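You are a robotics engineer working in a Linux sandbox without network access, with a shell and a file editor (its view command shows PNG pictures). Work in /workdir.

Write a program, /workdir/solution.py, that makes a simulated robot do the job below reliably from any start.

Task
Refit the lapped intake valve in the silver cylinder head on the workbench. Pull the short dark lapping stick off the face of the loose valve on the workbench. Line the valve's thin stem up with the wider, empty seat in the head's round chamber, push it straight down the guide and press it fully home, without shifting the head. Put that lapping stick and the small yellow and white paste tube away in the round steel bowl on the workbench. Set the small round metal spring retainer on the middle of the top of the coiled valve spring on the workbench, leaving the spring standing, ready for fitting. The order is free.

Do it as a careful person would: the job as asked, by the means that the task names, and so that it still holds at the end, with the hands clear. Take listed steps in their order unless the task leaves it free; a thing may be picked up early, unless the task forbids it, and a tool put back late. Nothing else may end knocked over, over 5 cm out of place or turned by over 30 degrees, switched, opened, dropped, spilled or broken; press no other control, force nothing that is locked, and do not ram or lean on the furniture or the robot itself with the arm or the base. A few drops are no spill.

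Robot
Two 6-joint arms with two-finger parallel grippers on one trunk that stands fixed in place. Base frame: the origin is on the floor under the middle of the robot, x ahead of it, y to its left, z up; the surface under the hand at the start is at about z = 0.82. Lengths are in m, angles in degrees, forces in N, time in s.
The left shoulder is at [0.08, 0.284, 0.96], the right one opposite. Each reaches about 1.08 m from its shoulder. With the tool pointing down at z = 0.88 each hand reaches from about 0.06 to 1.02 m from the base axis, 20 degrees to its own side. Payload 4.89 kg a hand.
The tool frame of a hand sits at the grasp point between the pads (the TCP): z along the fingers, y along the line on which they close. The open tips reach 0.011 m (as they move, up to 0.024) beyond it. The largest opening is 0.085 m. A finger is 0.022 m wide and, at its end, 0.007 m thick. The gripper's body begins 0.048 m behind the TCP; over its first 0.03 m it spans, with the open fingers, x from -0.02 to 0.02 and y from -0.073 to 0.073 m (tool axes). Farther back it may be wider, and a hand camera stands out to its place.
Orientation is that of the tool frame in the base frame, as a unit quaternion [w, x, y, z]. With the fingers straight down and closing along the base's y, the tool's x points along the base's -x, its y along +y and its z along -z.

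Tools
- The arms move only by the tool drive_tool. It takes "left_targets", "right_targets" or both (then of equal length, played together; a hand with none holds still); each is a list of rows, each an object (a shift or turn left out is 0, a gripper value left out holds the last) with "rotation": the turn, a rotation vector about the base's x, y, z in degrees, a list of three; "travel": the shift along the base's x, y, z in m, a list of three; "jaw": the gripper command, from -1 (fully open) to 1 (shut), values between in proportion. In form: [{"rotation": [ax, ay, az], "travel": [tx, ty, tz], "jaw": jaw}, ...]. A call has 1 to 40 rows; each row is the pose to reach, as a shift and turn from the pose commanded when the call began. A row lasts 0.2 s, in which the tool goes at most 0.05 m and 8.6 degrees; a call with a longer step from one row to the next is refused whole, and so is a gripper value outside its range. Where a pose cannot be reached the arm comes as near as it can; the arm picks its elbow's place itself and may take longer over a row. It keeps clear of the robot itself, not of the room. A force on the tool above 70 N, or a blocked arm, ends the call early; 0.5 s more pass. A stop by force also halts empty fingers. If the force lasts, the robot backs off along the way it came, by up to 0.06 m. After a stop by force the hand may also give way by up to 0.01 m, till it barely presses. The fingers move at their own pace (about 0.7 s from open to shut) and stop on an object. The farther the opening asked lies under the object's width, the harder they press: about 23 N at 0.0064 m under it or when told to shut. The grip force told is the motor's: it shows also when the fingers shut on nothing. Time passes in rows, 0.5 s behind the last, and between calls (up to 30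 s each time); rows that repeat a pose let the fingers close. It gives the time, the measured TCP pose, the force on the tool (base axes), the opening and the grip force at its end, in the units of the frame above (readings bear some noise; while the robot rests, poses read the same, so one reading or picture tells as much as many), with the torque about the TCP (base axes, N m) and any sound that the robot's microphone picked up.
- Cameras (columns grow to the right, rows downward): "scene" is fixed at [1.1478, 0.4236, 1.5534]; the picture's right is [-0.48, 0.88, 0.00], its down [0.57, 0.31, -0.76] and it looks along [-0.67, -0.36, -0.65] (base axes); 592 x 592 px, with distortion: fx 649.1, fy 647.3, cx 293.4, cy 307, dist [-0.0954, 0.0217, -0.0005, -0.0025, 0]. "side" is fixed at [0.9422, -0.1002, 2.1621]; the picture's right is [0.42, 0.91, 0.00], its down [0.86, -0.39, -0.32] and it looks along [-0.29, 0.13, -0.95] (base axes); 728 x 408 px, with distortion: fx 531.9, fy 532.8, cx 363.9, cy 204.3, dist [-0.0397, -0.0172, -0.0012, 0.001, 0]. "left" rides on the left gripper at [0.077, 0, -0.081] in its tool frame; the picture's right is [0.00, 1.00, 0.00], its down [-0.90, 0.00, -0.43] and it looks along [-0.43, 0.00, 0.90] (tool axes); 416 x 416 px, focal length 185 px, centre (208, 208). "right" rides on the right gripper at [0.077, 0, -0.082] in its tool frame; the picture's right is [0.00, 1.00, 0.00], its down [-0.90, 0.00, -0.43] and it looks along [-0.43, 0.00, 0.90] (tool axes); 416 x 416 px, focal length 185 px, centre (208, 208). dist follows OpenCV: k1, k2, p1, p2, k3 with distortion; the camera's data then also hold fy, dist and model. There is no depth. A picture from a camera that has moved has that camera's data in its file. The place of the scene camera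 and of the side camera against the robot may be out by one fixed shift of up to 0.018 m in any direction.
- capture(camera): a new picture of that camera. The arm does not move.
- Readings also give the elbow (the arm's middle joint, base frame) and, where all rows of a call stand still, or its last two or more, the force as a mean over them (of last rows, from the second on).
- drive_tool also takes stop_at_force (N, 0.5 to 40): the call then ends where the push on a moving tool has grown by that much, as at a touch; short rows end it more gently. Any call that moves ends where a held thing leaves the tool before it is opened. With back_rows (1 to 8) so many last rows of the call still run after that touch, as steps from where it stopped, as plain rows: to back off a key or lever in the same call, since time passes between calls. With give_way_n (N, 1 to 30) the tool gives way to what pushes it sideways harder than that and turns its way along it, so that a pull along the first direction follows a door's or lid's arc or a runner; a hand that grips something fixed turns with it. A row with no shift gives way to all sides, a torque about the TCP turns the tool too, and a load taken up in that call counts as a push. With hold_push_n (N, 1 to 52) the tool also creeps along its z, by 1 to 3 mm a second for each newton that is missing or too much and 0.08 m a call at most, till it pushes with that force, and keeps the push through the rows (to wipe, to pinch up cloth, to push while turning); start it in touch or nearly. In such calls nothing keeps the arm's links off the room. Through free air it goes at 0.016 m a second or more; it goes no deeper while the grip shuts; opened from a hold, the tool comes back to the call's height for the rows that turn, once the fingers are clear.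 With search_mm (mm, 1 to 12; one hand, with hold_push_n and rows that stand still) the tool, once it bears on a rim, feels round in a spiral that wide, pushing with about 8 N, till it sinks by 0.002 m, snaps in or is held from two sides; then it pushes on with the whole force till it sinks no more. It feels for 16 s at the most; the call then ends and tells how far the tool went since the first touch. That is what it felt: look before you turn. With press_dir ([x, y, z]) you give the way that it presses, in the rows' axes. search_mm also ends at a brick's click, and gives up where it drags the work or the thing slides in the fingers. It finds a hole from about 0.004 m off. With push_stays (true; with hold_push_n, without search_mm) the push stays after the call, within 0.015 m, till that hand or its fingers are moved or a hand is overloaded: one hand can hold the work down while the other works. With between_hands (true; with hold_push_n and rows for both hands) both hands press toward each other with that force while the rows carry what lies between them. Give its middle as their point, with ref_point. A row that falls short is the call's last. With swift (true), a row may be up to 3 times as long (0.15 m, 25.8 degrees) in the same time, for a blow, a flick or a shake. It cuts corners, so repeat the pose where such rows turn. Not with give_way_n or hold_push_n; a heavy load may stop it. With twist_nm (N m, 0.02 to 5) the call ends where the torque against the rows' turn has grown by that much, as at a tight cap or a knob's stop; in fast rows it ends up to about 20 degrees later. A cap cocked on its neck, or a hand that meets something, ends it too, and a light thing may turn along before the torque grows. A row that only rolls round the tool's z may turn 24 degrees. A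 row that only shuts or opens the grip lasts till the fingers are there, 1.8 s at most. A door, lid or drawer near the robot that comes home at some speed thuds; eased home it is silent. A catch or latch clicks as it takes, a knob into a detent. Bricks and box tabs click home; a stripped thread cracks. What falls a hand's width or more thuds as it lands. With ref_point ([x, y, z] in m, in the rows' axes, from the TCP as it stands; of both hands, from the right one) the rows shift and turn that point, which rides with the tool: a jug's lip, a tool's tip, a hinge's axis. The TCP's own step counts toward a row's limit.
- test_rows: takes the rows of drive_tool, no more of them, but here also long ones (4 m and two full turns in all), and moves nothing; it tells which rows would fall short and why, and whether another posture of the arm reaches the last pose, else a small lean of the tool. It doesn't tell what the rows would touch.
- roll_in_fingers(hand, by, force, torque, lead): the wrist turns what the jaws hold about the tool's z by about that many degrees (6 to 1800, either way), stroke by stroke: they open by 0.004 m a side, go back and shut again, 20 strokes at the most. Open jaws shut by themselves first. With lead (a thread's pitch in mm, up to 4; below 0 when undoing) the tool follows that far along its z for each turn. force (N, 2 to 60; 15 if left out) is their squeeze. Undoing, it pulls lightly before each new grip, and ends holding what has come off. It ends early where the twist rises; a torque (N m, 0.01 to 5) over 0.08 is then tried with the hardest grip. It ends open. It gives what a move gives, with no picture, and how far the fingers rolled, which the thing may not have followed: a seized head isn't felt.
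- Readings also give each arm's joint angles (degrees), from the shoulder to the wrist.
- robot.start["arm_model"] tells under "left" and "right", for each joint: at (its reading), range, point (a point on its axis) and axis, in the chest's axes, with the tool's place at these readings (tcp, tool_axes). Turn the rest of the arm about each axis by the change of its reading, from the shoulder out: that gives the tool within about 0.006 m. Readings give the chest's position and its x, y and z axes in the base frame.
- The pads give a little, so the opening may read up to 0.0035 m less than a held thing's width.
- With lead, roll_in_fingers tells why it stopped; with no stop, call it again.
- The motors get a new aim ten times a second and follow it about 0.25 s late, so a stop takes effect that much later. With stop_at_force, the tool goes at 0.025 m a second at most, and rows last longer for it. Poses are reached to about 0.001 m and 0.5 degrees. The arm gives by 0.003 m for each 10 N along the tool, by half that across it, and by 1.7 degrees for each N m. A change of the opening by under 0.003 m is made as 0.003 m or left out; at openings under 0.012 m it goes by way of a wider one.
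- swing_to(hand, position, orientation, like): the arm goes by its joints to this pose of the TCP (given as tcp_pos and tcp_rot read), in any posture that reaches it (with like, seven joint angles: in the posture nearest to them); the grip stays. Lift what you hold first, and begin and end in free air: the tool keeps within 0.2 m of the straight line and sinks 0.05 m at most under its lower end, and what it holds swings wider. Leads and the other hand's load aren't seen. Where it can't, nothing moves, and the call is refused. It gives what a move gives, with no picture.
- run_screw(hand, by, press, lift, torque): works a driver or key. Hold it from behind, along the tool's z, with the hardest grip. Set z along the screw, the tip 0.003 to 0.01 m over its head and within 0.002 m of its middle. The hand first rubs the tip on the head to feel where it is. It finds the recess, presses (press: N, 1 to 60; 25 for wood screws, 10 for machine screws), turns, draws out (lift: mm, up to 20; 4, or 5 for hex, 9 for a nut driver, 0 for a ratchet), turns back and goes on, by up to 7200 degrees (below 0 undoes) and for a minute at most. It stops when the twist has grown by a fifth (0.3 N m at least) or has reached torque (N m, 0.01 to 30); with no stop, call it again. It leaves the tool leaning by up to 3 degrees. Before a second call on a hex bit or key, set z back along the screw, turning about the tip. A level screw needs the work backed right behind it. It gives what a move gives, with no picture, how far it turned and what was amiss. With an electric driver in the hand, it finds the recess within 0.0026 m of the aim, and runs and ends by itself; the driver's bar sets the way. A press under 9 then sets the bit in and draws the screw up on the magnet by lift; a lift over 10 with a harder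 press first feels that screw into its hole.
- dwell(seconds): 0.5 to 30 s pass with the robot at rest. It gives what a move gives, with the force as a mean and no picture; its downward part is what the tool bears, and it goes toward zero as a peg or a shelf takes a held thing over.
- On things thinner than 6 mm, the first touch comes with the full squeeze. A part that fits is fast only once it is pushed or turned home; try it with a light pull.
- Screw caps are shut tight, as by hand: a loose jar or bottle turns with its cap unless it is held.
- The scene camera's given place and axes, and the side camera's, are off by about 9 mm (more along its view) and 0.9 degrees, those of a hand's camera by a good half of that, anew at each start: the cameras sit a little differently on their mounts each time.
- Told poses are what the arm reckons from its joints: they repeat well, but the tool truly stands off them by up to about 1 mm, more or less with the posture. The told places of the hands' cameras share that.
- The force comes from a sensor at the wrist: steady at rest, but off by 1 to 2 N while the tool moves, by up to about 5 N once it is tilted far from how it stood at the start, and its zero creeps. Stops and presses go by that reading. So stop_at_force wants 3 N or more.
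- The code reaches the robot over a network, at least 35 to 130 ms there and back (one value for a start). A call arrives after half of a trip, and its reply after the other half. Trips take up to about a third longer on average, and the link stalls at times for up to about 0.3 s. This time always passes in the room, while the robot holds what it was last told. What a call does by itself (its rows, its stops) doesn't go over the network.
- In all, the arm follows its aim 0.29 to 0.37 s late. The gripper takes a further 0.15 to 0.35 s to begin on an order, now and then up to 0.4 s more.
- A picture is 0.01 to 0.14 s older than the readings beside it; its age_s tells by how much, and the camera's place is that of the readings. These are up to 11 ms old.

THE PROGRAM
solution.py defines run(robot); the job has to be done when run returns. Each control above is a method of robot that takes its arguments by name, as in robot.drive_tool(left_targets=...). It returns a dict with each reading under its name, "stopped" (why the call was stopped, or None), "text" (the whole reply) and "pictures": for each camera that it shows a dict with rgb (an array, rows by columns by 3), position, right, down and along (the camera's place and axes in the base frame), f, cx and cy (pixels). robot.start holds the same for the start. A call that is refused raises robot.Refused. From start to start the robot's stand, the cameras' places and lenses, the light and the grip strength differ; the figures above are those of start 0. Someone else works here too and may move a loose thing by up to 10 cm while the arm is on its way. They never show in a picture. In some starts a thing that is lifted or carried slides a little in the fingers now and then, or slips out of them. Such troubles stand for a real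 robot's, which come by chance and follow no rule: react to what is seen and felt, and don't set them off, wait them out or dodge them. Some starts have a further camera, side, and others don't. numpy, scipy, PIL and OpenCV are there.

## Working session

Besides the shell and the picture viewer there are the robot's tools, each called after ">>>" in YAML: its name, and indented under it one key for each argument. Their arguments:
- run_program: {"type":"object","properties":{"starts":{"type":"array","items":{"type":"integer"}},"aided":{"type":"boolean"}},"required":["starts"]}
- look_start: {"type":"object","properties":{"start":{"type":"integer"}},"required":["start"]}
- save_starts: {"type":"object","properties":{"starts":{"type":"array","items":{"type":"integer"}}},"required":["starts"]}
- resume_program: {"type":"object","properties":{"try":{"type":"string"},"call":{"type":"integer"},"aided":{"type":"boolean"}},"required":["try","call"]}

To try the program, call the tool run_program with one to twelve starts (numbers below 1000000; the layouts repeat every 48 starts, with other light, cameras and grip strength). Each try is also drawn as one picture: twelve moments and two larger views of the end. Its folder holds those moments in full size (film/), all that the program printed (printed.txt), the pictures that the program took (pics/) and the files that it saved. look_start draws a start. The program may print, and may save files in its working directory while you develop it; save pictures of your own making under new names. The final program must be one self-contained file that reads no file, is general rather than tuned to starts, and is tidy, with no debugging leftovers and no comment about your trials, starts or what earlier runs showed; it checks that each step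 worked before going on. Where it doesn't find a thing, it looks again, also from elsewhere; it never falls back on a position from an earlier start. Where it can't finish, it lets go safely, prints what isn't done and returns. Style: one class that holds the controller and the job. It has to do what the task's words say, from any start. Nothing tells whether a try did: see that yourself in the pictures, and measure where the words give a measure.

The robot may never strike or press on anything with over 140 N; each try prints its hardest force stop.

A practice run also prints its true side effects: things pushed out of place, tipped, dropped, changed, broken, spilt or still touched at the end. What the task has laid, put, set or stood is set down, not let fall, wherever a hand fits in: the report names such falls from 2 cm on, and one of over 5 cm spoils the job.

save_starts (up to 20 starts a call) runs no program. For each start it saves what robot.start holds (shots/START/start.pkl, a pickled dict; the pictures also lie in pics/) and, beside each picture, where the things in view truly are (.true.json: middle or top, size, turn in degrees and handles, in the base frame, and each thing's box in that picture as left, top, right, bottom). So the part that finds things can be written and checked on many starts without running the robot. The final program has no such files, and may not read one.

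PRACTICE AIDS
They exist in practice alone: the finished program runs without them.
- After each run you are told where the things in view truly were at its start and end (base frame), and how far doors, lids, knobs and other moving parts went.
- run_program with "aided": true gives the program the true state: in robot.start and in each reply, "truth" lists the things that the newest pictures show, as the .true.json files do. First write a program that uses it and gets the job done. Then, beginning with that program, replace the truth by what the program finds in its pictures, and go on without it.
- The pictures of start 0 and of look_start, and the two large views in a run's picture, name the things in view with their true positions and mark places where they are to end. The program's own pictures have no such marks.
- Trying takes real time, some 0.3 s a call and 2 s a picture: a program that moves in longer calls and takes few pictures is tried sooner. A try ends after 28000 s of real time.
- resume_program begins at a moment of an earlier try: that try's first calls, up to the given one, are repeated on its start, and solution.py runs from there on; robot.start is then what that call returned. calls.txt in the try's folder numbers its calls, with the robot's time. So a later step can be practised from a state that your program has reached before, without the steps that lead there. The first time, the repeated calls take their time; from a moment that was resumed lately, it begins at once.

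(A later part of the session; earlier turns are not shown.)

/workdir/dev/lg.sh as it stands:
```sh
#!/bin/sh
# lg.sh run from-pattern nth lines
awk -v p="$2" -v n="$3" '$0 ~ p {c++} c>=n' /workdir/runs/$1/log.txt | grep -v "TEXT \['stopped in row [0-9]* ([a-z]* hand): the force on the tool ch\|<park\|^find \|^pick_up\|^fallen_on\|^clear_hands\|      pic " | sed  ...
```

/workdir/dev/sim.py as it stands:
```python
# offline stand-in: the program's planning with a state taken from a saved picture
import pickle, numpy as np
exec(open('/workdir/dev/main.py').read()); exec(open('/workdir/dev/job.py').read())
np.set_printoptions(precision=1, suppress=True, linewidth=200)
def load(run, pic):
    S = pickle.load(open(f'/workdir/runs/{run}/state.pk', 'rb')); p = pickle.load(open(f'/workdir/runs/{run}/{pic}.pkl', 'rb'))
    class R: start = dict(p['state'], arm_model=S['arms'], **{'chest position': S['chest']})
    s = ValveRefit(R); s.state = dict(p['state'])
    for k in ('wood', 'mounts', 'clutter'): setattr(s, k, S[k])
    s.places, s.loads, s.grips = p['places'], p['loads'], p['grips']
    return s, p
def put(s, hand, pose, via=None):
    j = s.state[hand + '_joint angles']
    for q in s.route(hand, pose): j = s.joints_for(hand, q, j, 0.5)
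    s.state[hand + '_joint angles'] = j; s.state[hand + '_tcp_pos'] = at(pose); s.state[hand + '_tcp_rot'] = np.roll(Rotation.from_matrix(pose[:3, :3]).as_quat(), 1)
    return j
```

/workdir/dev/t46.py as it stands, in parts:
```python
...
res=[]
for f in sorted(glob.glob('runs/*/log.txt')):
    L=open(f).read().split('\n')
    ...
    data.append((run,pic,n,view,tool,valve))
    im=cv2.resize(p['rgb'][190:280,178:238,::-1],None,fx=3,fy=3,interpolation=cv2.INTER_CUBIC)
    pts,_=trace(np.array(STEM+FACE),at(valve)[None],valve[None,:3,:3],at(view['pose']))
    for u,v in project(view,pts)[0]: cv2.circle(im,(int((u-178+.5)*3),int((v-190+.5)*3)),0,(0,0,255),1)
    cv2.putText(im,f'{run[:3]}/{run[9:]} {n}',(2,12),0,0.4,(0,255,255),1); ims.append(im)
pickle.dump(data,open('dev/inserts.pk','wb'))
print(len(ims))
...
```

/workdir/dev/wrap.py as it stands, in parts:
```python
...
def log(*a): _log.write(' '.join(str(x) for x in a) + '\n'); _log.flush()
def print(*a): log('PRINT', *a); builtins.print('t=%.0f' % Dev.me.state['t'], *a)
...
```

>>> run_program:
  starts: [14422,4807,28835,38440,43246,42,23,21,36,26]

```text
start 14422: the program ran to its end; ended at 656 s after 339 calls; force stops 0; side effects: none; picture: runs/026_start14422/film.png
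truly, at the start (base frame, m): intake valve middle [0.585, 0.0, 0.835], turned -136.0 degrees; intake valve guide top [0.624, -0.158, 0.834], turned 15.0 degrees; lapping stick middle [0.648, -0.024, 0.829], turned -136.0 degrees; steel wash bowl middle [0.83, -0.04, 0.85], turned -90.0 degrees; valve paste tube middle [0.529, -0.32, 0.829], turned 10.0 degrees; spring retainer middle [0.43, 0.14, 0.823], turned -90.0 degrees; valve spring middle [0.55, 0.18, 0.838], turned -90.0 degrees; exhaust valve middle [0.63, -0.183, 0.867], turned 15.0 degrees; cylinder head middle [0.615, -0.169, 0.865], turned 15.0 degrees; tube cap middle [0.499, -0.32, 0.83], turned 10.0 degrees; wire brush middle [0.658, -0.409, 0.828], turned -110.0 degrees; steel valve tray middle [0.75, 0.16, 0.842], turned -84.0 degrees; cotton rag middle [0.578, 0.376, 0.821], its own corners [[0.47, 0.482, 0.822], [0.471, 0.267, 0.822], [0.689, 0.268, 0.821], [0.685, 0.488, 0.822]], 98% lying open
truly, at the end (base frame, m): intake valve middle [0.624, -0.158, 0.867], turned -14.0 degrees; intake valve guide top [0.624, -0.158, 0.834], turned 15.0 degrees; lapping stick middle [0.841, -0.061, 0.831], turned 117.0 degrees; steel wash bowl middle [0.83, -0.042, 0.85], turned -90.0 degrees; valve paste tube middle [0.826, -0.029, 0.833], turned 41.0 degrees; spring retainer middle [0.551, 0.179, 0.859], turned -90.0 degrees; valve spring middle [0.55, 0.18, 0.838], turned -90.0 degrees; labelled petrol bottle middle [0.35, -0.8, 0.921], turned -90.0 degrees; cotton rag middle [0.578, 0.376, 0.821], its own corners [[0.47, 0.482, 0.822], [0.471, 0.267, 0.822], [0.689, 0.268, 0.821], [0.685, 0.488, 0.822]], 98% lying open; paint brush middle [0.55, -0.68, 0.827], turned -70.0 degrees; wire brush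 middle [0.658, -0.409, 0.828], turned -110.0 degrees
truly, parts that move: left workbench drawer slides from 0 (shut) to 320 (open) mm: 0 at the start, 0 to 0 on the way, 0 at the end
t=293 Trouble: the valve and stick slipped out of the left hand.
t=524 Trouble: the stem does not go down the guide.
t=656 All is done.

start 4807: the program ran to its end; ended at 578 s after 285 calls; force stops 0; side effects: none; picture: runs/026_start4807/film.png
truly, at the start (base frame, m): intake valve middle [0.585, 0.0, 0.835], turned -136.0 degrees; intake valve guide top [0.624, -0.158, 0.834], turned 15.0 degrees; lapping stick middle [0.648, -0.024, 0.829], turned -136.0 degrees; steel wash bowl middle [0.83, -0.04, 0.85], turned -90.0 degrees; valve paste tube middle [0.529, -0.32, 0.829], turned 10.0 degrees; spring retainer middle [0.43, 0.14, 0.823], turned -90.0 degrees; valve spring middle [0.55, 0.18, 0.838], turned -90.0 degrees; exhaust valve middle [0.63, -0.183, 0.867], turned 15.0 degrees; cylinder head middle [0.615, -0.169, 0.865], turned 15.0 degrees; steel valve tray middle [0.75, 0.16, 0.842], turned -84.0 degrees; cotton rag middle [0.578, 0.376, 0.821], its own corners [[0.47, 0.482, 0.822], [0.471, 0.267, 0.822], [0.689, 0.268, 0.821], [0.685, 0.488, 0.822]], 98% lying open; tube cap middle [0.499, -0.32, 0.83], turned 10.0 degrees; wire brush middle [0.658, -0.409, 0.828], turned -110.0 degrees; torch middle [0.88, 0.37, 0.842], turned -75.0 degrees; oil can middle [0.87, -0.45, 0.913], turned 70.0 degrees
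truly, at the end (base frame, m): intake valve middle [0.624, -0.158, 0.867], turned -12.0 degrees; lapping stick middle [0.839, -0.06, 0.832], turned -63.0 degrees; steel wash bowl middle [0.831, -0.041, 0.85], turned -90.0 degrees; valve paste tube middle [0.827, -0.028, 0.833], turned 39.0 degrees; spring retainer middle [0.55, 0.18, 0.859], turned -90.0 degrees; valve spring middle [0.55, 0.18, 0.838], turned -90.0 degrees; bottle cap middle [0.35, -0.8, 1.019], turned -90.0 degrees; labelled petrol bottle middle [0.35, -0.8, 0.921], turned -90.0 degrees; cotton rag middle [0.578, 0.376, 0.821], its own corners [[0.47, 0.482, 0.822], [0.471, 0.267, 0.822], [0.689, 0.268, 0.821], [0.685, 0.488, 0.822]], 98% lying open; paint brush middle [0.55, -0.68, 0.827], turned -70.0 degrees; wire brush middle [0.658, -0.409, 0.828], turned -111.0 degrees
truly, parts that move: right workbench drawer slides from 0 (shut) to 320 (open) mm: 0 at the start, 0 to 0 on the way, 0 at the end; left workbench drawer slides from 0 (shut) to 320 (open) mm: 0 at the start, 0 to 0 on the way, 0 at the end
t=248 Trouble: the tube slipped out of the right hand.
t=578 All is done.

start 28835: the program ran to its end; ended at 719 s after 354 calls; force stops 0; side effects: none; picture: runs/026_start28835/film.png
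truly, at the start (base frame, m): intake valve middle [0.585, 0.05, 0.835], turned -136.0 degrees; intake valve guide top [0.624, -0.108, 0.834], turned 15.0 degrees; lapping stick middle [0.648, 0.026, 0.829], turned -136.0 degrees; steel wash bowl middle [0.83, 0.01, 0.85], turned -90.0 degrees; valve paste tube middle [0.529, -0.27, 0.829], turned 10.0 degrees; spring retainer middle [0.43, 0.19, 0.823], turned -90.0 degrees; valve spring middle [0.55, 0.23, 0.838], turned -90.0 degrees; exhaust valve middle [0.63, -0.133, 0.867], turned 15.0 degrees; cylinder head middle [0.615, -0.119, 0.865], turned 15.0 degrees; tube cap middle [0.499, -0.27, 0.83], turned 10.0 degrees; wire brush middle [0.658, -0.359, 0.828], turned -110.0 degrees; cotton rag middle [0.578, 0.426, 0.821], its own corners [[0.47, 0.532, 0.822], [0.471, 0.317, 0.822], [0.689, 0.318, 0.821], [0.685, 0.538, 0.822]], 98% lying open; steel valve tray middle [0.75, 0.21, 0.842], turned -84.0 degrees
truly, at the end (base frame, m): intake valve middle [0.624, -0.108, 0.867], turned -8.0 degrees; intake valve guide top [0.624, -0.108, 0.834], turned 15.0 degrees; lapping stick middle [0.841, -0.008, 0.831], turned 120.0 degrees; steel wash bowl middle [0.83, 0.01, 0.85], turned -90.0 degrees; valve paste tube middle [0.826, 0.022, 0.833], turned 40.0 degrees; spring retainer middle [0.55, 0.229, 0.859], turned 43.0 degrees; valve spring middle [0.55, 0.23, 0.838], turned -90.0 degrees; bottle cap middle [0.35, -0.75, 1.019], turned -90.0 degrees; labelled petrol bottle middle [0.35, -0.75, 0.921], turned -90.0 degrees; cotton rag middle [0.578, 0.426, 0.821], its own corners [[0.47, 0.532, 0.822], [0.471, 0.317, 0.822], [0.689, 0.318, 0.821], [0.685, 0.538, 0.822]], 98% lying open; paint brush middle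 [0.55, -0.63, 0.827], turned -70.0 degrees; wire brush middle [0.658, -0.359, 0.828], turned -110.0 degrees
truly, parts that move: right workbench drawer slides from 0 (shut) to 320 (open) mm: 0 at the start, 0 to 0 on the way, 0 at the end; left workbench drawer slides from 0 (shut) to 320 (open) mm: 0 at the start, 0 to 0 on the way, 0 at the end
t=468 Trouble: the retainer slipped out of the left hand.
t=504 Trouble: the retainer has been moved.
t=572 Trouble: the retainer has been moved.
t=719 All is done.

start 38440: the program ran to its end; ended at 544 s after 276 calls; force stops 0; side effects: none; picture: runs/026_start38440/film.png
truly, at the start (base frame, m): intake valve middle [0.585, 0.05, 0.835], turned -136.0 degrees; intake valve guide top [0.624, -0.108, 0.834], turned 15.0 degrees; lapping stick middle [0.648, 0.026, 0.829], turned -136.0 degrees; steel wash bowl middle [0.83, 0.01, 0.85], turned -90.0 degrees; valve paste tube middle [0.529, -0.27, 0.829], turned 10.0 degrees; spring retainer middle [0.43, 0.19, 0.823], turned -90.0 degrees; valve spring middle [0.55, 0.23, 0.838], turned -90.0 degrees; exhaust valve middle [0.63, -0.133, 0.867], turned 15.0 degrees; cylinder head middle [0.615, -0.119, 0.865], turned 15.0 degrees; cotton rag middle [0.578, 0.426, 0.821], its own corners [[0.47, 0.532, 0.822], [0.471, 0.317, 0.822], [0.689, 0.318, 0.821], [0.685, 0.538, 0.822]], 98% lying open; tube cap middle [0.499, -0.27, 0.83], turned 10.0 degrees; steel valve tray middle [0.75, 0.21, 0.842], turned -84.0 degrees; wire brush middle [0.658, -0.359, 0.828], turned -110.0 degrees
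truly, at the end (base frame, m): intake valve middle [0.624, -0.108, 0.867], turned -124.0 degrees; intake valve guide top [0.624, -0.108, 0.834], turned 15.0 degrees; lapping stick middle [0.842, -0.01, 0.831], turned 120.0 degrees; steel wash bowl middle [0.831, 0.008, 0.85], turned -90.0 degrees; valve paste tube middle [0.829, 0.023, 0.833], turned -60.0 degrees; spring retainer middle [0.55, 0.231, 0.859], turned -90.0 degrees; valve spring middle [0.55, 0.23, 0.838], turned -90.0 degrees; bottle cap middle [0.35, -0.75, 1.019], turned -90.0 degrees; labelled petrol bottle middle [0.35, -0.75, 0.921], turned -90.0 degrees; cotton rag middle [0.578, 0.426, 0.821], its own corners [[0.47, 0.532, 0.822], [0.471, 0.317, 0.822], [0.689, 0.318, 0.821], [0.685, 0.538, 0.822]], 98% lying open; paint brush middle [0.55, -0.63, 0.827], turned -70.0 degrees; wire brush middle [0.658, -0.359, 0.828], turned -110.0 degrees
truly, parts that move: right workbench drawer slides from 0 (shut) to 320 (open) mm: 0 at the start, 0 to 0 on the way, 0 at the end; left workbench drawer slides from 0 (shut) to 320 (open) mm: 0 at the start, 0 to 0 on the way, 0 at the end
t=336 Trouble: the valve slipped out of the left hand.
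t=544 All is done.

start 43246: the program ran to its end; ended at 747 s after 360 calls; force stops 0; side effects: none; picture: runs/026_start43246/film.png
truly, at the start (base frame, m): intake valve middle [0.585, 0.05, 0.835], turned -136.0 degrees; lapping stick middle [0.648, 0.026, 0.829], turned -136.0 degrees; steel wash bowl middle [0.83, 0.01, 0.85], turned -90.0 degrees; valve paste tube middle [0.529, -0.27, 0.829], turned 10.0 degrees; spring retainer middle [0.43, 0.19, 0.823], turned -90.0 degrees; valve spring middle [0.55, 0.23, 0.838], turned -90.0 degrees; exhaust valve middle [0.63, -0.133, 0.867], turned 15.0 degrees; cylinder head middle [0.615, -0.119, 0.865], turned 15.0 degrees; tube cap middle [0.499, -0.27, 0.83], turned 10.0 degrees; wire brush middle [0.658, -0.359, 0.828], turned -110.0 degrees; steel valve tray middle [0.75, 0.21, 0.842], turned -84.0 degrees; cotton rag middle [0.578, 0.426, 0.821], its own corners [[0.47, 0.532, 0.822], [0.471, 0.317, 0.822], [0.689, 0.318, 0.821], [0.685, 0.538, 0.822]], 98% lying open
truly, at the end (base frame, m): intake valve middle [0.624, -0.108, 0.867], turned -171.0 degrees; lapping stick middle [0.841, -0.009, 0.832], turned 119.0 degrees; steel wash bowl middle [0.83, 0.009, 0.85], turned -90.0 degrees; valve paste tube middle [0.827, 0.021, 0.833], turned 40.0 degrees; spring retainer middle [0.55, 0.231, 0.859], turned -90.0 degrees; valve spring middle [0.55, 0.23, 0.838], turned -90.0 degrees; bottle cap middle [0.35, -0.75, 1.019], turned -90.0 degrees; labelled petrol bottle middle [0.35, -0.75, 0.921], turned -90.0 degrees; cotton rag middle [0.578, 0.426, 0.821], its own corners [[0.47, 0.532, 0.822], [0.471, 0.317, 0.822], [0.689, 0.318, 0.821], [0.685, 0.538, 0.822]],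 98% lying open; paint brush middle [0.55, -0.63, 0.827], turned -70.0 degrees; wire brush middle [0.658, -0.359, 0.828], turned -110.0 degrees
truly, parts that move: right workbench drawer slides from 0 (shut) to 320 (open) mm: 0 at the start, 0 to 0 on the way, 0 at the end; left workbench drawer slides from 0 (shut) to 320 (open) mm: 0 at the start, 0 to 0 on the way, 0 at the end
t=410 Trouble: the valve slipped out of the right hand.
t=518 Trouble: the valve slipped out of the right hand.
t=746 All is done.

start 42: the program ran to its end; ended at 1094 s after 556 calls; force stops 0; side effects: none; picture: runs/026_start42/film.png
truly, at the start (base frame, m): intake valve middle [0.585, 0.05, 0.835], turned -136.0 degrees; intake valve guide top [0.624, -0.108, 0.834], turned 15.0 degrees; lapping stick middle [0.648, 0.026, 0.829], turned -136.0 degrees; steel wash bowl middle [0.83, 0.01, 0.85], turned -90.0 degrees; valve paste tube middle [0.529, -0.27, 0.829], turned 10.0 degrees; spring retainer middle [0.43, 0.19, 0.823], turned -90.0 degrees; valve spring middle [0.55, 0.23, 0.838], turned -90.0 degrees; exhaust valve middle [0.63, -0.133, 0.867], turned 15.0 degrees; cylinder head middle [0.615, -0.119, 0.865], turned 15.0 degrees; tube cap middle [0.499, -0.27, 0.83], turned 10.0 degrees; cotton rag middle [0.578, 0.426, 0.821], its own corners [[0.47, 0.533, 0.822], [0.471, 0.317, 0.822], [0.689, 0.318, 0.821], [0.685, 0.538, 0.822]], 98% lying open; steel valve tray middle [0.75, 0.21, 0.842], turned -84.0 degrees; wire brush middle [0.658, -0.359, 0.828], turned -110.0 degrees
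truly, at the end (base frame, m): intake valve middle [0.623, -0.108, 0.868], turned -97.0 degrees; lapping stick middle [0.842, -0.009, 0.832], turned 120.0 degrees; steel wash bowl middle [0.83, 0.01, 0.85], turned -90.0 degrees; valve paste tube middle [0.828, 0.02, 0.833], turned 41.0 degrees; spring retainer middle [0.55, 0.23, 0.859], turned -90.0 degrees; valve spring middle [0.55, 0.23, 0.838], turned -90.0 degrees; bottle cap middle [0.35, -0.75, 1.019], turned -90.0 degrees; labelled petrol bottle middle [0.35, -0.75, 0.921], turned -90.0 degrees; cotton rag middle [0.578, 0.426, 0.821], its own corners [[0.47, 0.533, 0.822], [0.471, 0.317, 0.822], [0.689, 0.318, 0.821], [0.685, 0.538, 0.822]], 98% lying open; paint brush middle [0.55, -0.63, 0.827], turned -70.0 degrees; wire brush middle [0.658, -0.359, 0.828], turned -110.0 degrees
truly, parts that move: left workbench drawer slides from 0 (shut) to 320 (open) mm: 0 at the start, 0 to 0 on the way, 0 at the end
t=236 Trouble: the tube slipped out of the right hand.
t=422 Trouble: the valve slipped out of the right hand.
t=523 Trouble: the valve slipped out of the right hand.
t=564 Trouble: the left hand cannot get at the valve.
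t=686 Trouble: the valve slipped out of the right hand.
t=786 Trouble: the valve slipped out of the right hand.
t=912 Trouble: the valve slipped out of the right hand.
t=1094 All is done.

start 23: the program ran to its end; ended at 513 s after 241 calls; force stops 0; side effects: none; picture: runs/026_start23/film.png
truly, at the start (base frame, m): intake valve middle [0.585, 0.05, 0.835], turned -136.0 degrees; intake valve guide top [0.624, -0.108, 0.834], turned 15.0 degrees; lapping stick middle [0.648, 0.026, 0.829], turned -136.0 degrees; steel wash bowl middle [0.83, 0.01, 0.85], turned -90.0 degrees; valve paste tube middle [0.529, -0.27, 0.829], turned 10.0 degrees; spring retainer middle [0.43, 0.19, 0.823], turned -90.0 degrees; valve spring middle [0.55, 0.23, 0.838], turned -90.0 degrees; exhaust valve middle [0.63, -0.133, 0.867], turned 15.0 degrees; cylinder head middle [0.615, -0.119, 0.865], turned 15.0 degrees; tube cap middle [0.499, -0.27, 0.83], turned 10.0 degrees; cotton rag middle [0.578, 0.426, 0.821], its own corners [[0.47, 0.533, 0.822], [0.471, 0.317, 0.822], [0.689, 0.318, 0.821], [0.685, 0.538, 0.822]], 98% lying open; steel valve tray middle [0.75, 0.21, 0.842], turned -84.0 degrees
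truly, at the end (base frame, m): intake valve middle [0.624, -0.108, 0.867], turned -12.0 degrees; intake valve guide top [0.624, -0.108, 0.834], turned 15.0 degrees; lapping stick middle [0.84, -0.007, 0.831], turned 120.0 degrees; steel wash bowl middle [0.831, 0.008, 0.85], turned -90.0 degrees; valve paste tube middle [0.828, 0.022, 0.833], turned -60.0 degrees; spring retainer middle [0.55, 0.23, 0.859], turned -91.0 degrees; valve spring middle [0.55, 0.23, 0.838], turned -90.0 degrees; bottle cap middle [0.35, -0.75, 1.019], turned -90.0 degrees; labelled petrol bottle middle [0.35, -0.75, 0.921], turned -90.0 degrees; cotton rag middle [0.578, 0.426, 0.821], its own corners [[0.47, 0.533, 0.822], [0.471, 0.317, 0.822], [0.689, 0.318, 0.821], [0.685, 0.538, 0.822]], 98% lying open; paint brush middle [0.55, -0.63, 0.827], turned -70.0 degrees; wire brush middle [0.658, -0.359, 0.828], turned -110.0 degrees
truly, parts that move: left workbench drawer slides from 0 (shut) to 320 (open) mm: 0 at the start, 0 to 0 on the way, 0 at the end
t=513 All is done.

start 21: the program ran to its end; ended at 490 s after 237 calls; force stops 0; side effects: none; picture: runs/026_start21/film.png
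truly, at the start (base frame, m): intake valve middle [0.585, 0.1, 0.835], turned -136.0 degrees; intake valve guide top [0.624, -0.058, 0.834], turned 15.0 degrees; lapping stick middle [0.648, 0.076, 0.829], turned -136.0 degrees; steel wash bowl middle [0.83, 0.06, 0.85], turned -90.0 degrees; valve paste tube middle [0.529, -0.22, 0.829], turned 10.0 degrees; spring retainer middle [0.43, 0.24, 0.823], turned -90.0 degrees; valve spring middle [0.55, 0.28, 0.838], turned -90.0 degrees; exhaust valve middle [0.63, -0.083, 0.867], turned 15.0 degrees; cylinder head middle [0.615, -0.069, 0.865], turned 15.0 degrees; tube cap middle [0.499, -0.22, 0.83], turned 10.0 degrees; wire brush middle [0.658, -0.309, 0.828], turned -110.0 degrees; steel valve tray middle [0.75, 0.26, 0.842], turned -84.0 degrees; cotton rag middle [0.578, 0.476, 0.821], its own corners [[0.47, 0.583, 0.822], [0.471, 0.367, 0.822], [0.689, 0.368, 0.821], [0.685, 0.588, 0.822]], 98% lying open
truly, at the end (base frame, m): intake valve middle [0.624, -0.058, 0.867], turned -8.0 degrees; intake valve guide top [0.624, -0.058, 0.834], turned 15.0 degrees; lapping stick middle [0.843, 0.041, 0.832], turned 123.0 degrees; steel wash bowl middle [0.831, 0.058, 0.85], turned -90.0 degrees; valve paste tube middle [0.826, 0.071, 0.833], turned 44.0 degrees; spring retainer middle [0.55, 0.28, 0.859], turned -90.0 degrees; valve spring middle [0.55, 0.28, 0.838], turned -90.0 degrees; bottle cap middle [0.35, -0.7, 1.019], turned -90.0 degrees; labelled petrol bottle middle [0.35, -0.7, 0.921], turned -90.0 degrees; paint brush middle [0.55, -0.58, 0.827], turned -70.0 degrees; cotton rag middle [0.578, 0.476, 0.821], its own corners [[0.47, 0.583, 0.822], [0.471, 0.367, 0.822], [0.689, 0.368, 0.821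], [0.685, 0.588, 0.822]], 98% lying open; wire brush middle [0.658, -0.309, 0.828], turned -110.0 degrees
truly, parts that move: right workbench drawer slides from 0 (shut) to 320 (open) mm: 0 at the start, 0 to 0 on the way, 0 at the end; left workbench drawer slides from 0 (shut) to 320 (open) mm: 0 at the start, 0 to 0 on the way, 0 at the end
t=490 All is done.

start 36: the program ran to its end; ended at 504 s after 240 calls; force stops 0; side effects: none; picture: runs/026_start36/film.png
truly, at the start (base frame, m): intake valve middle [0.585, 0.05, 0.835], turned -136.0 degrees; intake valve guide top [0.624, -0.108, 0.834], turned 15.0 degrees; lapping stick middle [0.648, 0.026, 0.829], turned -136.0 degrees; steel wash bowl middle [0.83, 0.01, 0.85], turned -90.0 degrees; valve paste tube middle [0.529, -0.27, 0.829], turned 10.0 degrees; spring retainer middle [0.43, 0.19, 0.823], turned -90.0 degrees; valve spring middle [0.55, 0.23, 0.838], turned -90.0 degrees; exhaust valve middle [0.63, -0.133, 0.867], turned 15.0 degrees; cylinder head middle [0.615, -0.119, 0.865], turned 15.0 degrees; wire brush middle [0.658, -0.359, 0.828], turned -110.0 degrees; tube cap middle [0.499, -0.27, 0.83], turned 10.0 degrees; cotton rag middle [0.578, 0.426, 0.821], its own corners [[0.47, 0.532, 0.822], [0.471, 0.317, 0.822], [0.689, 0.318, 0.821], [0.685, 0.538, 0.822]], 98% lying open; oil can middle [0.87, -0.4, 0.913], turned 70.0 degrees; steel valve tray middle [0.75, 0.21, 0.842], turned -84.0 degrees
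truly, at the end (base frame, m): intake valve middle [0.624, -0.108, 0.867], turned -15.0 degrees; intake valve guide top [0.624, -0.108, 0.834], turned 15.0 degrees; lapping stick middle [0.842, -0.009, 0.831], turned 120.0 degrees; steel wash bowl middle [0.83, 0.009, 0.85], turned -90.0 degrees; valve paste tube middle [0.827, 0.021, 0.833], turned 41.0 degrees; spring retainer middle [0.55, 0.23, 0.859], turned -90.0 degrees; valve spring middle [0.55, 0.23, 0.838], turned -90.0 degrees; bottle cap middle [0.35, -0.75, 1.019], turned -90.0 degrees; labelled petrol bottle middle [0.35, -0.75, 0.921], turned -90.0 degrees; cotton rag middle [0.578, 0.426, 0.821], its own corners [[0.47, 0.532, 0.822], [0.471, 0.317, 0.822], [0.689, 0.318, 0.821], [0.685, 0.538, 0.822]], 98% lying open; paint brush middle [0.55, -0.63, 0.827], turned -70.0 degrees; wire brush middle [0.658, -0.359, 0.828], turned -110.0 degrees
truly, parts that move: left workbench drawer slides from 0 (shut) to 320 (open) mm: 0 at the start, 0 to 0 on the way, 0 at the end
t=504 All is done.

start 26: the program ran to its end; ended at 709 s after 369 calls; force stops 0; side effects: none; picture: runs/026_start26/film.png
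truly, at the start (base frame, m): intake valve middle [0.585, 0.05, 0.835], turned -136.0 degrees; intake valve guide top [0.624, -0.108, 0.834], turned 15.0 degrees; lapping stick middle [0.648, 0.026, 0.829], turned -136.0 degrees; steel wash bowl middle [0.83, 0.01, 0.85], turned -90.0 degrees; valve paste tube middle [0.529, -0.27, 0.829], turned 10.0 degrees; spring retainer middle [0.43, 0.19, 0.823], turned -90.0 degrees; valve spring middle [0.55, 0.23, 0.838], turned -90.0 degrees; exhaust valve middle [0.63, -0.133, 0.867], turned 15.0 degrees; cylinder head middle [0.615, -0.119, 0.865], turned 15.0 degrees; tube cap middle [0.499, -0.27, 0.83], turned 10.0 degrees; cotton rag middle [0.578, 0.426, 0.821], its own corners [[0.47, 0.532, 0.822], [0.471, 0.317, 0.822], [0.689, 0.318, 0.821], [0.685, 0.538, 0.822]], 98% lying open; wire brush middle [0.658, -0.359, 0.828], turned -110.0 degrees; steel valve tray middle [0.75, 0.21, 0.842], turned -84.0 degrees
truly, at the end (base frame, m): intake valve middle [0.624, -0.108, 0.867], turned 54.0 degrees; intake valve guide top [0.624, -0.108, 0.834], turned 15.0 degrees; lapping stick middle [0.842, -0.008, 0.831], turned 117.0 degrees; steel wash bowl middle [0.83, 0.01, 0.85], turned -90.0 degrees; valve paste tube middle [0.828, 0.02, 0.833], turned 41.0 degrees; spring retainer middle [0.551, 0.229, 0.859], turned -91.0 degrees; valve spring middle [0.551, 0.229, 0.838], turned -93.0 degrees; bottle cap middle [0.35, -0.75, 1.019], turned -90.0 degrees; labelled petrol bottle middle [0.35, -0.75, 0.921], turned -90.0 degrees; cotton rag middle [0.578, 0.426, 0.821], its own corners [[0.47, 0.532, 0.822], [0.471, 0.317, 0.822], [0.689, 0.318, 0.821], [0.685, 0.538, 0.822]], 98% lying open; paint brush middle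 [0.55, -0.63, 0.827], turned -70.0 degrees; wire brush middle [0.658, -0.359, 0.828], turned -110.0 degrees
truly, parts that move: left workbench drawer slides from 0 (shut) to 320 (open) mm: 0 at the start, 0 to 0 on the way, 0 at the end
t=286 Trouble: the valve and stick slipped out of the left hand.
t=517 Trouble: the retainer slipped out of the left hand.
t=556 Trouble: the retainer slipped out of the left hand.
t=587 Trouble: the retainer has been moved.
t=709 All is done.
```

```bash
cd /workdir; dev/lg.sh 026_start14422 "^measure_stem" 1 24; echo ...; dev/lg.sh 026_start14422 "^measure_stem" 2 32; grep -n "mount\|found head" runs/026_start14422/log.txt
```

```text
measure_stem
 #186 t=404 R [517.8 45.8 891.9] yaw -100 lean 46 F [-0.4, -1.3, 0.7] w 24.4 measure_stem<g
 fit measure_stem 0.82 d [0.8 1. 0. ] rot [-0. 0. -1.3]
 #190 t=416 R [518.6 45.9 891.6] yaw -160 lean 46 F [-0.8, -0.7, 0.0] w 24.4 measure_stem<g
 fit measure_stem 0.87 d [0.8 0. 0. ] rot [ 0. 0. -0.4]
 #194 t=424 R [517.6 45.7 892.2] yaw -9 lean 46 F [-0.8, -1.5, 1.0] w 24.4 measure_stem<g
 fit measure_stem 0.87 d [1.2 0.9 0. ] rot [ 0. 0. -1.2]
 #197 t=427 L [536.2 153.6 932. ] yaw -99 lean 45 F [-0.5, 2.0, 0.4] w 30.0 back_off<measure_stem
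 face [ 0.9 -0.6 18.3] tip [ 0.6 -0. 86.3]
insert
 #200 t=435 R [ 517.9 45.4 1011.5] yaw -9 lean 46 F [-1.5, -1.5, 0.2] w 24.4 travel<insert
 #201 t=440 R [ 624.2 -157.1 1011.1] yaw -0 lean 0 F [0.0, -0.6, -0.1] w 24.4 travel<insert
 fit <genexpr> 0.94 d [ 0.3 -0.1 0. ] rot [ 0. 0. -0.1]
 fit allow_for_sliding 0.80 d [ 0.6 -0.8 0.4] rot [-0. 2.8 -0.2]
 #204 t=442 R [ 625.5 -158.9 1012.1] yaw -0 lean 3 F [-0.7, -1.0, -0.3] w 24.4 insert<g
 #205 t=445 R [ 625.5 -157.5 968.6] yaw 0 lean 3 F [-0.2, -0.5, -0.5] w 24.4 feel_for_guide<insert
 #206 t=446 R [ 625.8 -157.5 968.5] yaw -0 lean 3 F [-1.3, -1.3, -0.4] w 24.4 feel_for_guide<insert
 #207 t=448 R [ 626.4 -157.6 965.1] yaw -0 lean 3 F [-0.3, -1.1, 0.9] w 24.4 TOUCH feel_for_guide<insert
 #208 t=449 R [ 626.2 -157.6 968.2] yaw -0 lean 3 F [0.1, -1.0, -0.3] w 24.4 rise<feel_for_guide
 #209 t=450 R [ 625.5 -158.6 969.1] yaw -0 lean 3 F [-0.6, -1.3, -1.2] w 24.4 feel_for_guide<insert
 #210 t=452 R [ 625.3 -158.5 965.2] yaw -0 lean 3 F [-0.4, -0.4, 0.2] w 24.4 TOUCH feel_for_guide<insert
 #211 t=453 R [ 625.7 -158.6 967.9] yaw -0 lean 3 F [0.0, -0.7, -1.1] w 24.4 rise<feel_for_guide
 #212 t=454 R [ 626.1 -158.6 969. ] yaw -0 lean 3 F [-1.2, -0.4, -0.9] w 24.4 feel_for_guide<insert
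 #213 t=456 R [ 626.4 -157.6 965.2] yaw -0 lean 3 F [-0.2, -0.5, 0.2] w 24.4 TOUCH feel_for_guide<insert
...
measure_stem
 #273 t=547 R [ 414.7 -191.6 890.1] yaw -115 lean 45 F [-1.5, -0.9, 0.7] w 24.4 measure_stem<g
 fit measure_stem 0.83 d [-0.9 1.4 -0. ] rot [ 0. -0. 3.8]
 #276 t=551 R [ 414.8 -191.6 890.4] yaw -175 lean 45 F [-1.1, -0.9, 1.4] w 24.4 measure_stem<g
 fit measure_stem 0.78 d [-1.9 1.8 0. ] rot [-0. 0. -0.6]
 #279 t=557 R [ 414.5 -191.3 890. ] yaw -25 lean 45 F [-1.7, -0.9, 0.3] w 24.4 measure_stem<g
 fit measure_stem 0.84 d [1.3 0.1 0. ] rot [-0. 0. 1.8]
 #282 t=560 L [459.5 -95.6 932. ] yaw -115 lean 45 F [-1.0, 2.0, 0.4] w 30.0 back_off<measure_stem
 face [ 0.6 -0.5 18. ] tip [ 0.2 -5.1 85.9]
insert
 #285 t=568 R [ 414.5 -191.1 1010.5] yaw -25 lean 45 F [-0.8, -1.9, 0.1] w 24.4 travel<insert
 #286 t=572 R [ 623.8 -158.2 1010.7] yaw -0 lean 4 F [-0.4, -0.7, -0.2] w 24.4 travel<insert
 fit <genexpr> 1.00 d [ 0.4 -0.2 0. ] rot [ 0. 0. -0.1]
 fit allow_for_sliding 0.74 d [ 0.1 -0.7 0.8] rot [-0. 0.6 -0.5]
 #289 t=575 R [ 624. -159.6 1011.8] yaw -0 lean 4 F [-0.8, -1.1, -0.6] w 24.4 insert<g
 #290 t=578 R [ 624. -158.4 967.2] yaw 0 lean 4 F [-0.4, -0.8, -0.7] w 24.4 feel_for_guide<insert
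 #291 t=579 R [ 625. -158.2 968.1] yaw 0 lean 4 F [-0.9, -0.8, -0.8] w 24.4 feel_for_guide<insert
 #292 t=582 R [ 624.1 -159.2 956.2] yaw -0 lean 4 F [0.0, -0.1, 0.4] w 24.4 feel_for_guide<insert
 #293 t=585 R [ 624.2 -159.2 932.6] yaw -0 lean 4 F [-0.7, -1.2, 4.8] w 24.4 insert<g
 #294 t=586 R [ 624.2 -159.2 932.6] yaw -0 lean 4 F [-0.3, -1.2, 4.6] w 24.4 rise<insert
 #295 jaws right 34.4 -> 34.0 F [-0.1, -0.7, -0.4]
 #296 t=589 R [ 623.9 -159. 951.1] yaw -0 lean 4 F [-0.1, -0.5, -0.9] w 34.0 rise<insert
press_home
 #297 t=590 R [ 623.8 -158.9 964. ] yaw -0 lean 4 F [-1.3, -1.3, -0.3] w 34.0 travel<press_home
 #298 t=591 R [ 623.4 -158.7 964.3] yaw 15 lean 0 F [-0.4, -0.5, -0.9] w 0.0 travel<press_home
 #299 t=592 R [ 623.2 -158.2 955.1] yaw 15 lean 0 F [-0.4, -0.6, -0.6] w 0.0 travel<press_home
 #300 jaws right 0.0 -> 0.0 F [-0.1, -0.7, -0.8]
 #301 t=598 R [ 623.9 -157.7 925.1] yaw 15 lean 0 F [-0.6, -0.7, 0.9] w 0.0 TOUCH press_home<g
 #302 t=600 R [ 623.5 -157.7 959.6] yaw 15 lean 0 F [-0.9, -1.1, -0.6] w 0.0 rise<press_home
 -> True
seated
 #303 t=600 R [ 623.6 -157.9 963.8] yaw 15 lean 0 F [0.0, -0.7, -0.6] w 0.0 travel<look_down
10:   mount [ 3.   3.3 -1.7] [-0.3 -0.2 -0.3]
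21:   mount [1.5 1.7 5.6] [-0.   0.1 -0.6]
79:   found head [ 623.4 -158.1  910. ] yaw 15
388:   found head [ 623.3 -158.   910. ] yaw 15
```

```bash
cd /workdir; grep -n -B4 "PRINT Trouble: the valve slipped" runs/026_start42/log.txt | grep -v TEXT | cut -c1-170; n=$(grep -n "^insert" runs/026_start42/log.txt | tail -1 | cut -d: -f1); sed -n "$n,$((n+45))p" runs/026_start42/log.txt | cut -c1-150
```

```text
240-   face [-0.5  0.4 19. ] tip [ 2.5 -0.4 87. ]
241-insert
242-   #194 t=419 R [ 496.7   86.5 1012.3] yaw -10 lean 42 e [ 0.1 -0.6  0.3] F [1.4, -1.8, -3.1] w 24.5  travel<insert
244:PRINT Trouble: the valve slipped out of the right hand.
--
316-   face [ 1.   0.5 18.8] tip [ 2.3  0.1 86.8]
317-insert
318-   #248 t=522 R [ 497.4   87.2 1012.3] yaw -10 lean 45 e [0.  0.  0.5] F [1.6, -2.1, -2.8] w 24.5  travel<insert
320:PRINT Trouble: the valve slipped out of the right hand.
--
437-   face [-0.3  0.1 18.4] tip [ 0.8 -1.  86.4]
438-insert
439-   #331 t=684 R [ 414.6  -11.6 1012.1] yaw -25 lean 44 e [ 0.1 -0.7  0.7] F [1.6, -2.8, -2.2] w 24.5  travel<insert
441:PRINT Trouble: the valve slipped out of the right hand.
--
504-   #384 t=784 L [ 399.9  500.1 1150.1] yaw 0 lean 0 e [-0.1  0.1  0.1] F [0.0, -0.7, -0.4] w 29.9  travel<park
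505-   face [ 0.4  0.5 17.9] tip [-0.6 -0.3 85.9]
506-insert
508:PRINT Trouble: the valve slipped out of the right hand.
--
584-   face [ 0.7 -0.1 18.6] tip [ 1.3  1.3 86.5]
585-insert
586-   #451 t=910 R [ 498.5   85.3 1011.7] yaw -9 lean 45 e [ 0.  -0.1  0.1] F [1.4, -1.9, -3.0] w 24.8  travel<insert
588:PRINT Trouble: the valve slipped out of the right hand.
insert
   #501 t=1008 R [ 451.9   51.1 1011.3] yaw -41 lean 43 e [0.3 0.2 0.5] F [2.1, -1.7, -1.6] w 24.8  travel<insert
   #502 t=1012 R [ 623.9 -107.5 1011. ] yaw -0 lean 1 e [-0.2  0.1  0.2] F [-0.2, 0.0, 0.0] w 24.8  travel<insert
      pic 101 right
      fit <genexpr> 0.78 d [ 0.1 -0.1  0. ] rot [ 0.   0.  -0.3]
      fit allow_for_sliding 0.77 d [ 2.1 -0.1  0.5] rot [ 0.  -0.2 -0.4]
   #505 t=1014 R [ 623.9 -107.6 1010.8] yaw -0 lean 1 e [-0.2  0.   0. ] F [-0.1, -0.1, 0.3] w 24.8  insert<g
   #506 t=1017 R [ 624.  -107.4  967.9] yaw -0 lean 1 e [-0.1  0.2  0.1] F [-0.9, -0.4, 0.7] w 24.8  feel_for_guide<insert
   #507 t=1018 R [ 624.  -107.4  967.9] yaw 0 lean 1 e [-0.1  0.2  0.1] F [-1.1, -0.1, 0.8] w 24.8  feel_for_guide<insert
   #508 t=1021 R [ 624.2 -107.5  954.7] yaw 0 lean 1 e [ 0.1  0.1 -1.1] F [-0.8, 0.4, 0.4] w 24.8  feel_for_guide<insert
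      TEXT ['stopped in row 13 (right hand): the force on the tool changed by as much as was asked; the commanded pose now ']
   #509 t=1025 R [ 624.6 -107.4  934.7] yaw 0 lean 1 e [0.4 0.1 4.9] F [-0.1, -0.3, 1.4] w 24.8 TOUCH insert<g
   #510 t=1026 R [ 624.7 -107.2  935.6] yaw 0 lean 2 e [ 0.1  0.2 -0.1] F [-0.2, -0.2, 0.4] w 24.8  rise<insert
   #511 jaws right 34.8 -> 34.6 F [-0.1, -0.1, 0.7]
   #512 t=1028 R [ 624.4 -107.3  955.4] yaw -0 lean 2 e [-0.3 -0.1 -0.2] F [-0.1, 0.0, 0.1] w 34.6  rise<insert
press_home
   #513 t=1029 R [ 624.6 -107.5  962.8] yaw -0 lean 2 e [ 0.2 -0.2 -0.2] F [-0.6, -0.1, 0.2] w 34.6  travel<press_home
   #514 t=1030 R [ 623.9 -108.8  963.2] yaw 15 lean 0 e [-0.2 -0.7  0.2] F [-0.4, 0.3, 0.3] w 0.0  travel<press_home
   #515 t=1032 R [ 623.6 -108.   955.1] yaw 15 lean 0 e [-0.5  0.1  0.3] F [-0.4, 0.1, 0.5] w 0.0  travel<press_home
   #516 jaws right 0.0 -> 0.0 F [-0.6, 0.1, 0.6]
      TEXT ['stopped in row 21 (right hand): the force on the tool changed by as much as was asked; the commanded pose now ']
   #517 t=1037 R [ 624.3 -107.5  925.8] yaw 15 lean 1 e [ 0.2  0.6 13. ] F [-1.1, 0.1, 2.1] w 0.0 TOUCH press_home<g
   #518 t=1038 R [ 623.6 -107.9  960.2] yaw 15 lean 1 e [-0.7 -0.4 -0.6] F [-0.4, 0.1, 0.1] w 0.0  rise<press_home
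   -> True
seated
find head right
   #519 t=1039 R [ 623.6 -107.8  963.6] yaw 15 lean 1 e [ 0.   0.1 -0.3] F [-0.8, -0.2, 0.2] w 0.0  travel<look_down
   #520 t=1040 R [ 701.3 -108.1 1010. ] yaw -0 lean 0 e [ 0.2 -0.   0. ] F [-0.7, 0.0, 0.2] w 0.0  travel<look_down
      pic 102 right
      spot head 102 0.96 [ 624.2 -107.8  910. ] yaw 15 | 0.35 [ 637.9 -116.1  910. ] yaw -74
   found head [ 624.2 -107.8  910. ] yaw 15
      fit seated 0.91 d [-0.  -0.4  0. ] rot [ 0.  0. -0.]
   -> True
set_retainer retainer
   #523 t=1046 R [ 399.6 -499.2 1149.3] yaw -0 lean 0 e [-0.4  0.8 -0.7] F [-0.5, -0.4, 0.2] w 0.0  travel<park
   #524 t=1049 L [ 626.6  229.3 1073.1] yaw 0 lean 0 e [-0.6 -0.2 -0.1] F [0.6, -0.2, -0.2] w 29.9  travel<look_down
   #526 t=1056 L [627.7 229.5 941.2] yaw 0 lean 0 e [0.5 0.  0.2] F [0.7, 0.2, 0.5] w 29.9  travel<look_down
      pic 103 left
      spot retainer 103 0.30 [553.6 233.3 858. ] yaw 0 | 0.28 [613.6 251.6 858. ] yaw 0
find spring left
   #529 t=1058 L [627.  229.  909.9] yaw -0 lean 0 e [-0.2 -0.5 -0.1] F [0.4, -0.3, 0.7] w 29.9  travel<look_down
      pic 104 left
      spot spring 104 0.93 [550.4 229.6 856. ] yaw 0 | 0.44 [558.7 244.5 856. ] yaw 0
   found spring [550.4 229.6 856. ] yaw 0
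pick_up retainer left
fallen_on_head retainer
```

```bash
cd /workdir; python3 - <<'E'
import glob,re,collections
C=collections.defaultdict(lambda:[0,0]); 
for f in sorted(glob.glob('runs/01[2-7]*/log.txt')+glob.glob('runs/026*/log.txt')):
    T=open(f).read()
    if 'slipped' not in T: continue
    L=T.split('\n'); cur=None
    for i,l in enumerate(L):
        if l.startswith('take '): cur=l.strip(); C[cur][0]+=1
        elif l.startswith('measure_stem'): cur='rim'; C[cur][0]+=1
        elif l.startswith('hand_over'): C['hand_over'][0]+=1
        elif 'slipped' in l and l.startswith('PRINT'):
            k=l.split('the ')[1].split(' slipped')[0]+' '+l.split()[-2]
            C[k][1]+=1
for k,v in sorted(C.items()): print(k,v)
E
grep -n "allow_for_sliding" runs/026*/log.txt | cut -c1-130; grep -B3 "allow_for_sliding" runs/026_start14422/log.txt | grep pic
```

```text
hand_over [33, 0]
retainer left [0, 4]
rim [29, 0]
stick right [0, 1]
take left retainer [26, 0]
take left valve [15, 0]
take left valve and stick [21, 0]
take right stick [4, 0]
take right tube [29, 0]
tube right [0, 10]
valve and stick left [0, 5]
valve left [0, 4]
valve right [0, 11]
runs/026_start14422/log.txt:251:      fit allow_for_sliding 0.80 d [ 0.6 -0.8  0.4] rot [-0.   2.8 -0.2]
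runs/026_start14422/log.txt:364:      fit allow_for_sliding 0.74 d [ 0.1 -0.7  0.8] rot [-0.   0.6 -0.5]
runs/026_start21/log.txt:222:      fit allow_for_sliding 0.75 d [0.2 0.3 1.4] rot [-0.   1.3 -0.6]
runs/026_start23/log.txt:226:      fit allow_for_sliding 0.81 d [0.7 0.7 1.7] rot [0.  1.8 3.4]
runs/026_start26/log.txt:251:      fit allow_for_sliding 0.82 d [ 0.8 -1.1  0.5] rot [0.  0.9 0.2]
runs/026_start28835/log.txt:221:      fit allow_for_sliding 0.81 d [1.3 0.1 2.3] rot [-0.   0.8  3.8]
runs/026_start36/log.txt:225:      fit allow_for_sliding 0.81 d [0.6 0.  1.1] rot [ 0.   2.8 -0.7]
runs/026_start38440/log.txt:273:      fit allow_for_sliding 0.75 d [ 0.1 -0.5  2. ] rot [-0.   0.5  0.3]
runs/026_start42/log.txt:655:      fit allow_for_sliding 0.77 d [ 2.1 -0.1  0.5] rot [ 0.  -0.2 -0.4]
runs/026_start43246/log.txt:379:      fit allow_for_sliding 0.72 d [-0.8 -0.3  1.7] rot [ 0.   1.  -0.7]
runs/026_start4807/log.txt:273:      fit allow_for_sliding 0.86 d [-0.3 -0.   1.9] rot [0.  1.9 1.2]
      pic 041 right
      pic 045 right
```

```bash
cd /workdir; for s in 23 28835 36 14422 21; do echo == $s; grep -A22 "allow_for_sliding" runs/026_start$s/log.txt | grep "feel_for\|insert<g" | head -7 | sed 's/ e \[[^]]*\]//; s/  */ /g'| cut -c1-120; done
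sed -i "s#glob.glob('runs/\*/log.txt')#glob.glob(sys.argv[1])#; s#dev/inserts.pk#dev/inserts2.pk#; s/fx=3,fy=3/fx=4,fy=4/; s/)\*3)/)*4)/g; s/%8/%6/; s/i+8/i+6/; s/,8)\]/,6)]/; s/,0,(0,0,255),1)/,1,(0,0,255),-1)/" dev/t46.py; python3 dev/t46.py 'runs/026*/log.txt'
```

```text
== 23
 #188 t=419 R [ 626.3 -108.9 1011.9] yaw 0 lean 4 F [-0.5, 0.1, -0.3] w 24.5 insert<g
 #189 t=422 R [ 626.1 -108.4 968.1] yaw 0 lean 4 F [0.1, 0.4, 0.3] w 24.5 feel_for_guide<insert
 #190 t=423 R [ 626. -108.3 969.5] yaw -0 lean 3 F [-0.2, 0.1, 0.1] w 24.5 feel_for_guide<insert
 #191 t=426 R [ 626.2 -108.4 956.7] yaw -0 lean 4 F [-0.2, 0.1, -0.3] w 24.5 feel_for_guide<insert
 #192 t=430 R [ 625.9 -108.8 933.8] yaw 0 lean 4 F [-2.1, -0.6, 6.2] w 24.5 insert<g
== 28835
 #184 t=398 R [ 625.1 -108.7 1011.1] yaw -0 lean 4 F [-0.2, -0.1, -0.5] w 24.4 insert<g
 #185 t=401 R [ 625.5 -108.8 968.6] yaw 0 lean 4 F [-0.1, -0.1, -0.5] w 24.4 feel_for_guide<insert
 #186 t=402 R [ 625.3 -108.9 967.6] yaw 0 lean 4 F [0.2, 0.3, -0.4] w 24.4 feel_for_guide<insert
 #187 t=405 R [ 625.8 -108.4 956.1] yaw 0 lean 4 F [-0.7, -0.8, -0.1] w 24.4 feel_for_guide<insert
 #188 t=408 R [ 625.9 -108.8 932.7] yaw 0 lean 4 F [-2.6, -2.5, 4.8] w 24.4 insert<g
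== 36
 #184 t=410 R [ 623. -107.1 1010.8] yaw -0 lean 2 F [-0.3, 0.8, 0.4] w 24.5 insert<g
 #185 t=413 R [ 622.3 -107.9 967.8] yaw -0 lean 2 F [0.1, 0.4, 0.9] w 24.5 feel_for_guide<insert
 #186 t=414 R [ 623. -107.2 967.4] yaw -0 lean 3 F [0.4, 0.7, 0.1] w 24.5 feel_for_guide<insert
 #187 t=416 R [ 623.2 -107.1 965.3] yaw -0 lean 3 F [0.4, 1.0, 1.2] w 24.5 TOUCH feel_for_guide<insert
 #188 t=417 R [ 623.2 -106.9 967.9] yaw 0 lean 2 F [-0.1, -0.2, 0.0] w 24.5 rise<feel_for_guide
 #189 t=418 R [ 622.2 -107.6 967.7] yaw -0 lean 2 F [0.4, 1.1, -0.4] w 24.5 feel_for_guide<insert
 #190 t=422 R [ 622.4 -107.6 954.9] yaw -0 lean 2 F [-0.2, 0.6, -0.2] w 24.5 feel_for_guide<insert
== 14422
 #204 t=442 R [ 625.5 -158.9 1012.1] yaw -0 lean 3 F [-0.7, -1.0, -0.3] w 24.4 insert<g
 #205 t=445 R [ 625.5 -157.5 968.6] yaw 0 lean 3 F [-0.2, -0.5, -0.5] w 24.4 feel_for_guide<insert
 #206 t=446 R [ 625.8 -157.5 968.5] yaw -0 lean 3 F [-1.3, -1.3, -0.4] w 24.4 feel_for_guide<insert
 #207 t=448 R [ 626.4 -157.6 965.1] yaw -0 lean 3 F [-0.3, -1.1, 0.9] w 24.4 TOUCH feel_for_guide<insert
 #208 t=449 R [ 626.2 -157.6 968.2] yaw -0 lean 3 F [0.1, -1.0, -0.3] w 24.4 rise<feel_for_guide
 #209 t=450 R [ 625.5 -158.6 969.1] yaw -0 lean 3 F [-0.6, -1.3, -1.2] w 24.4 feel_for_guide<insert
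 #210 t=452 R [ 625.3 -158.5 965.2] yaw -0 lean 3 F [-0.4, -0.4, 0.2] w 24.4 TOUCH feel_for_guide<insert
== 21
 #186 t=408 R [ 623.4 -59.1 1011. ] yaw -0 lean 1 F [-0.4, 1.4, 0.2] w 24.4 insert<g
 #187 t=410 R [623.5 -58.7 968.4] yaw 0 lean 1 F [0.2, 0.5, -0.3] w 24.4 feel_for_guide<insert
 #188 t=411 R [623.5 -58.8 968.4] yaw 0 lean 1 F [0.2, 0.6, -0.2] w 24.4 feel_for_guide<insert
 #189 t=415 R [623.8 -59. 956.2] yaw 0 lean 1 F [0.3, -0.3, 0.1] w 24.4 feel_for_guide<insert
 #190 t=418 R [623.5 -59. 935.1] yaw 0 lean 1 F [0.8, 0.8, 1.0] w 24.4 TOUCH insert<g
11
```

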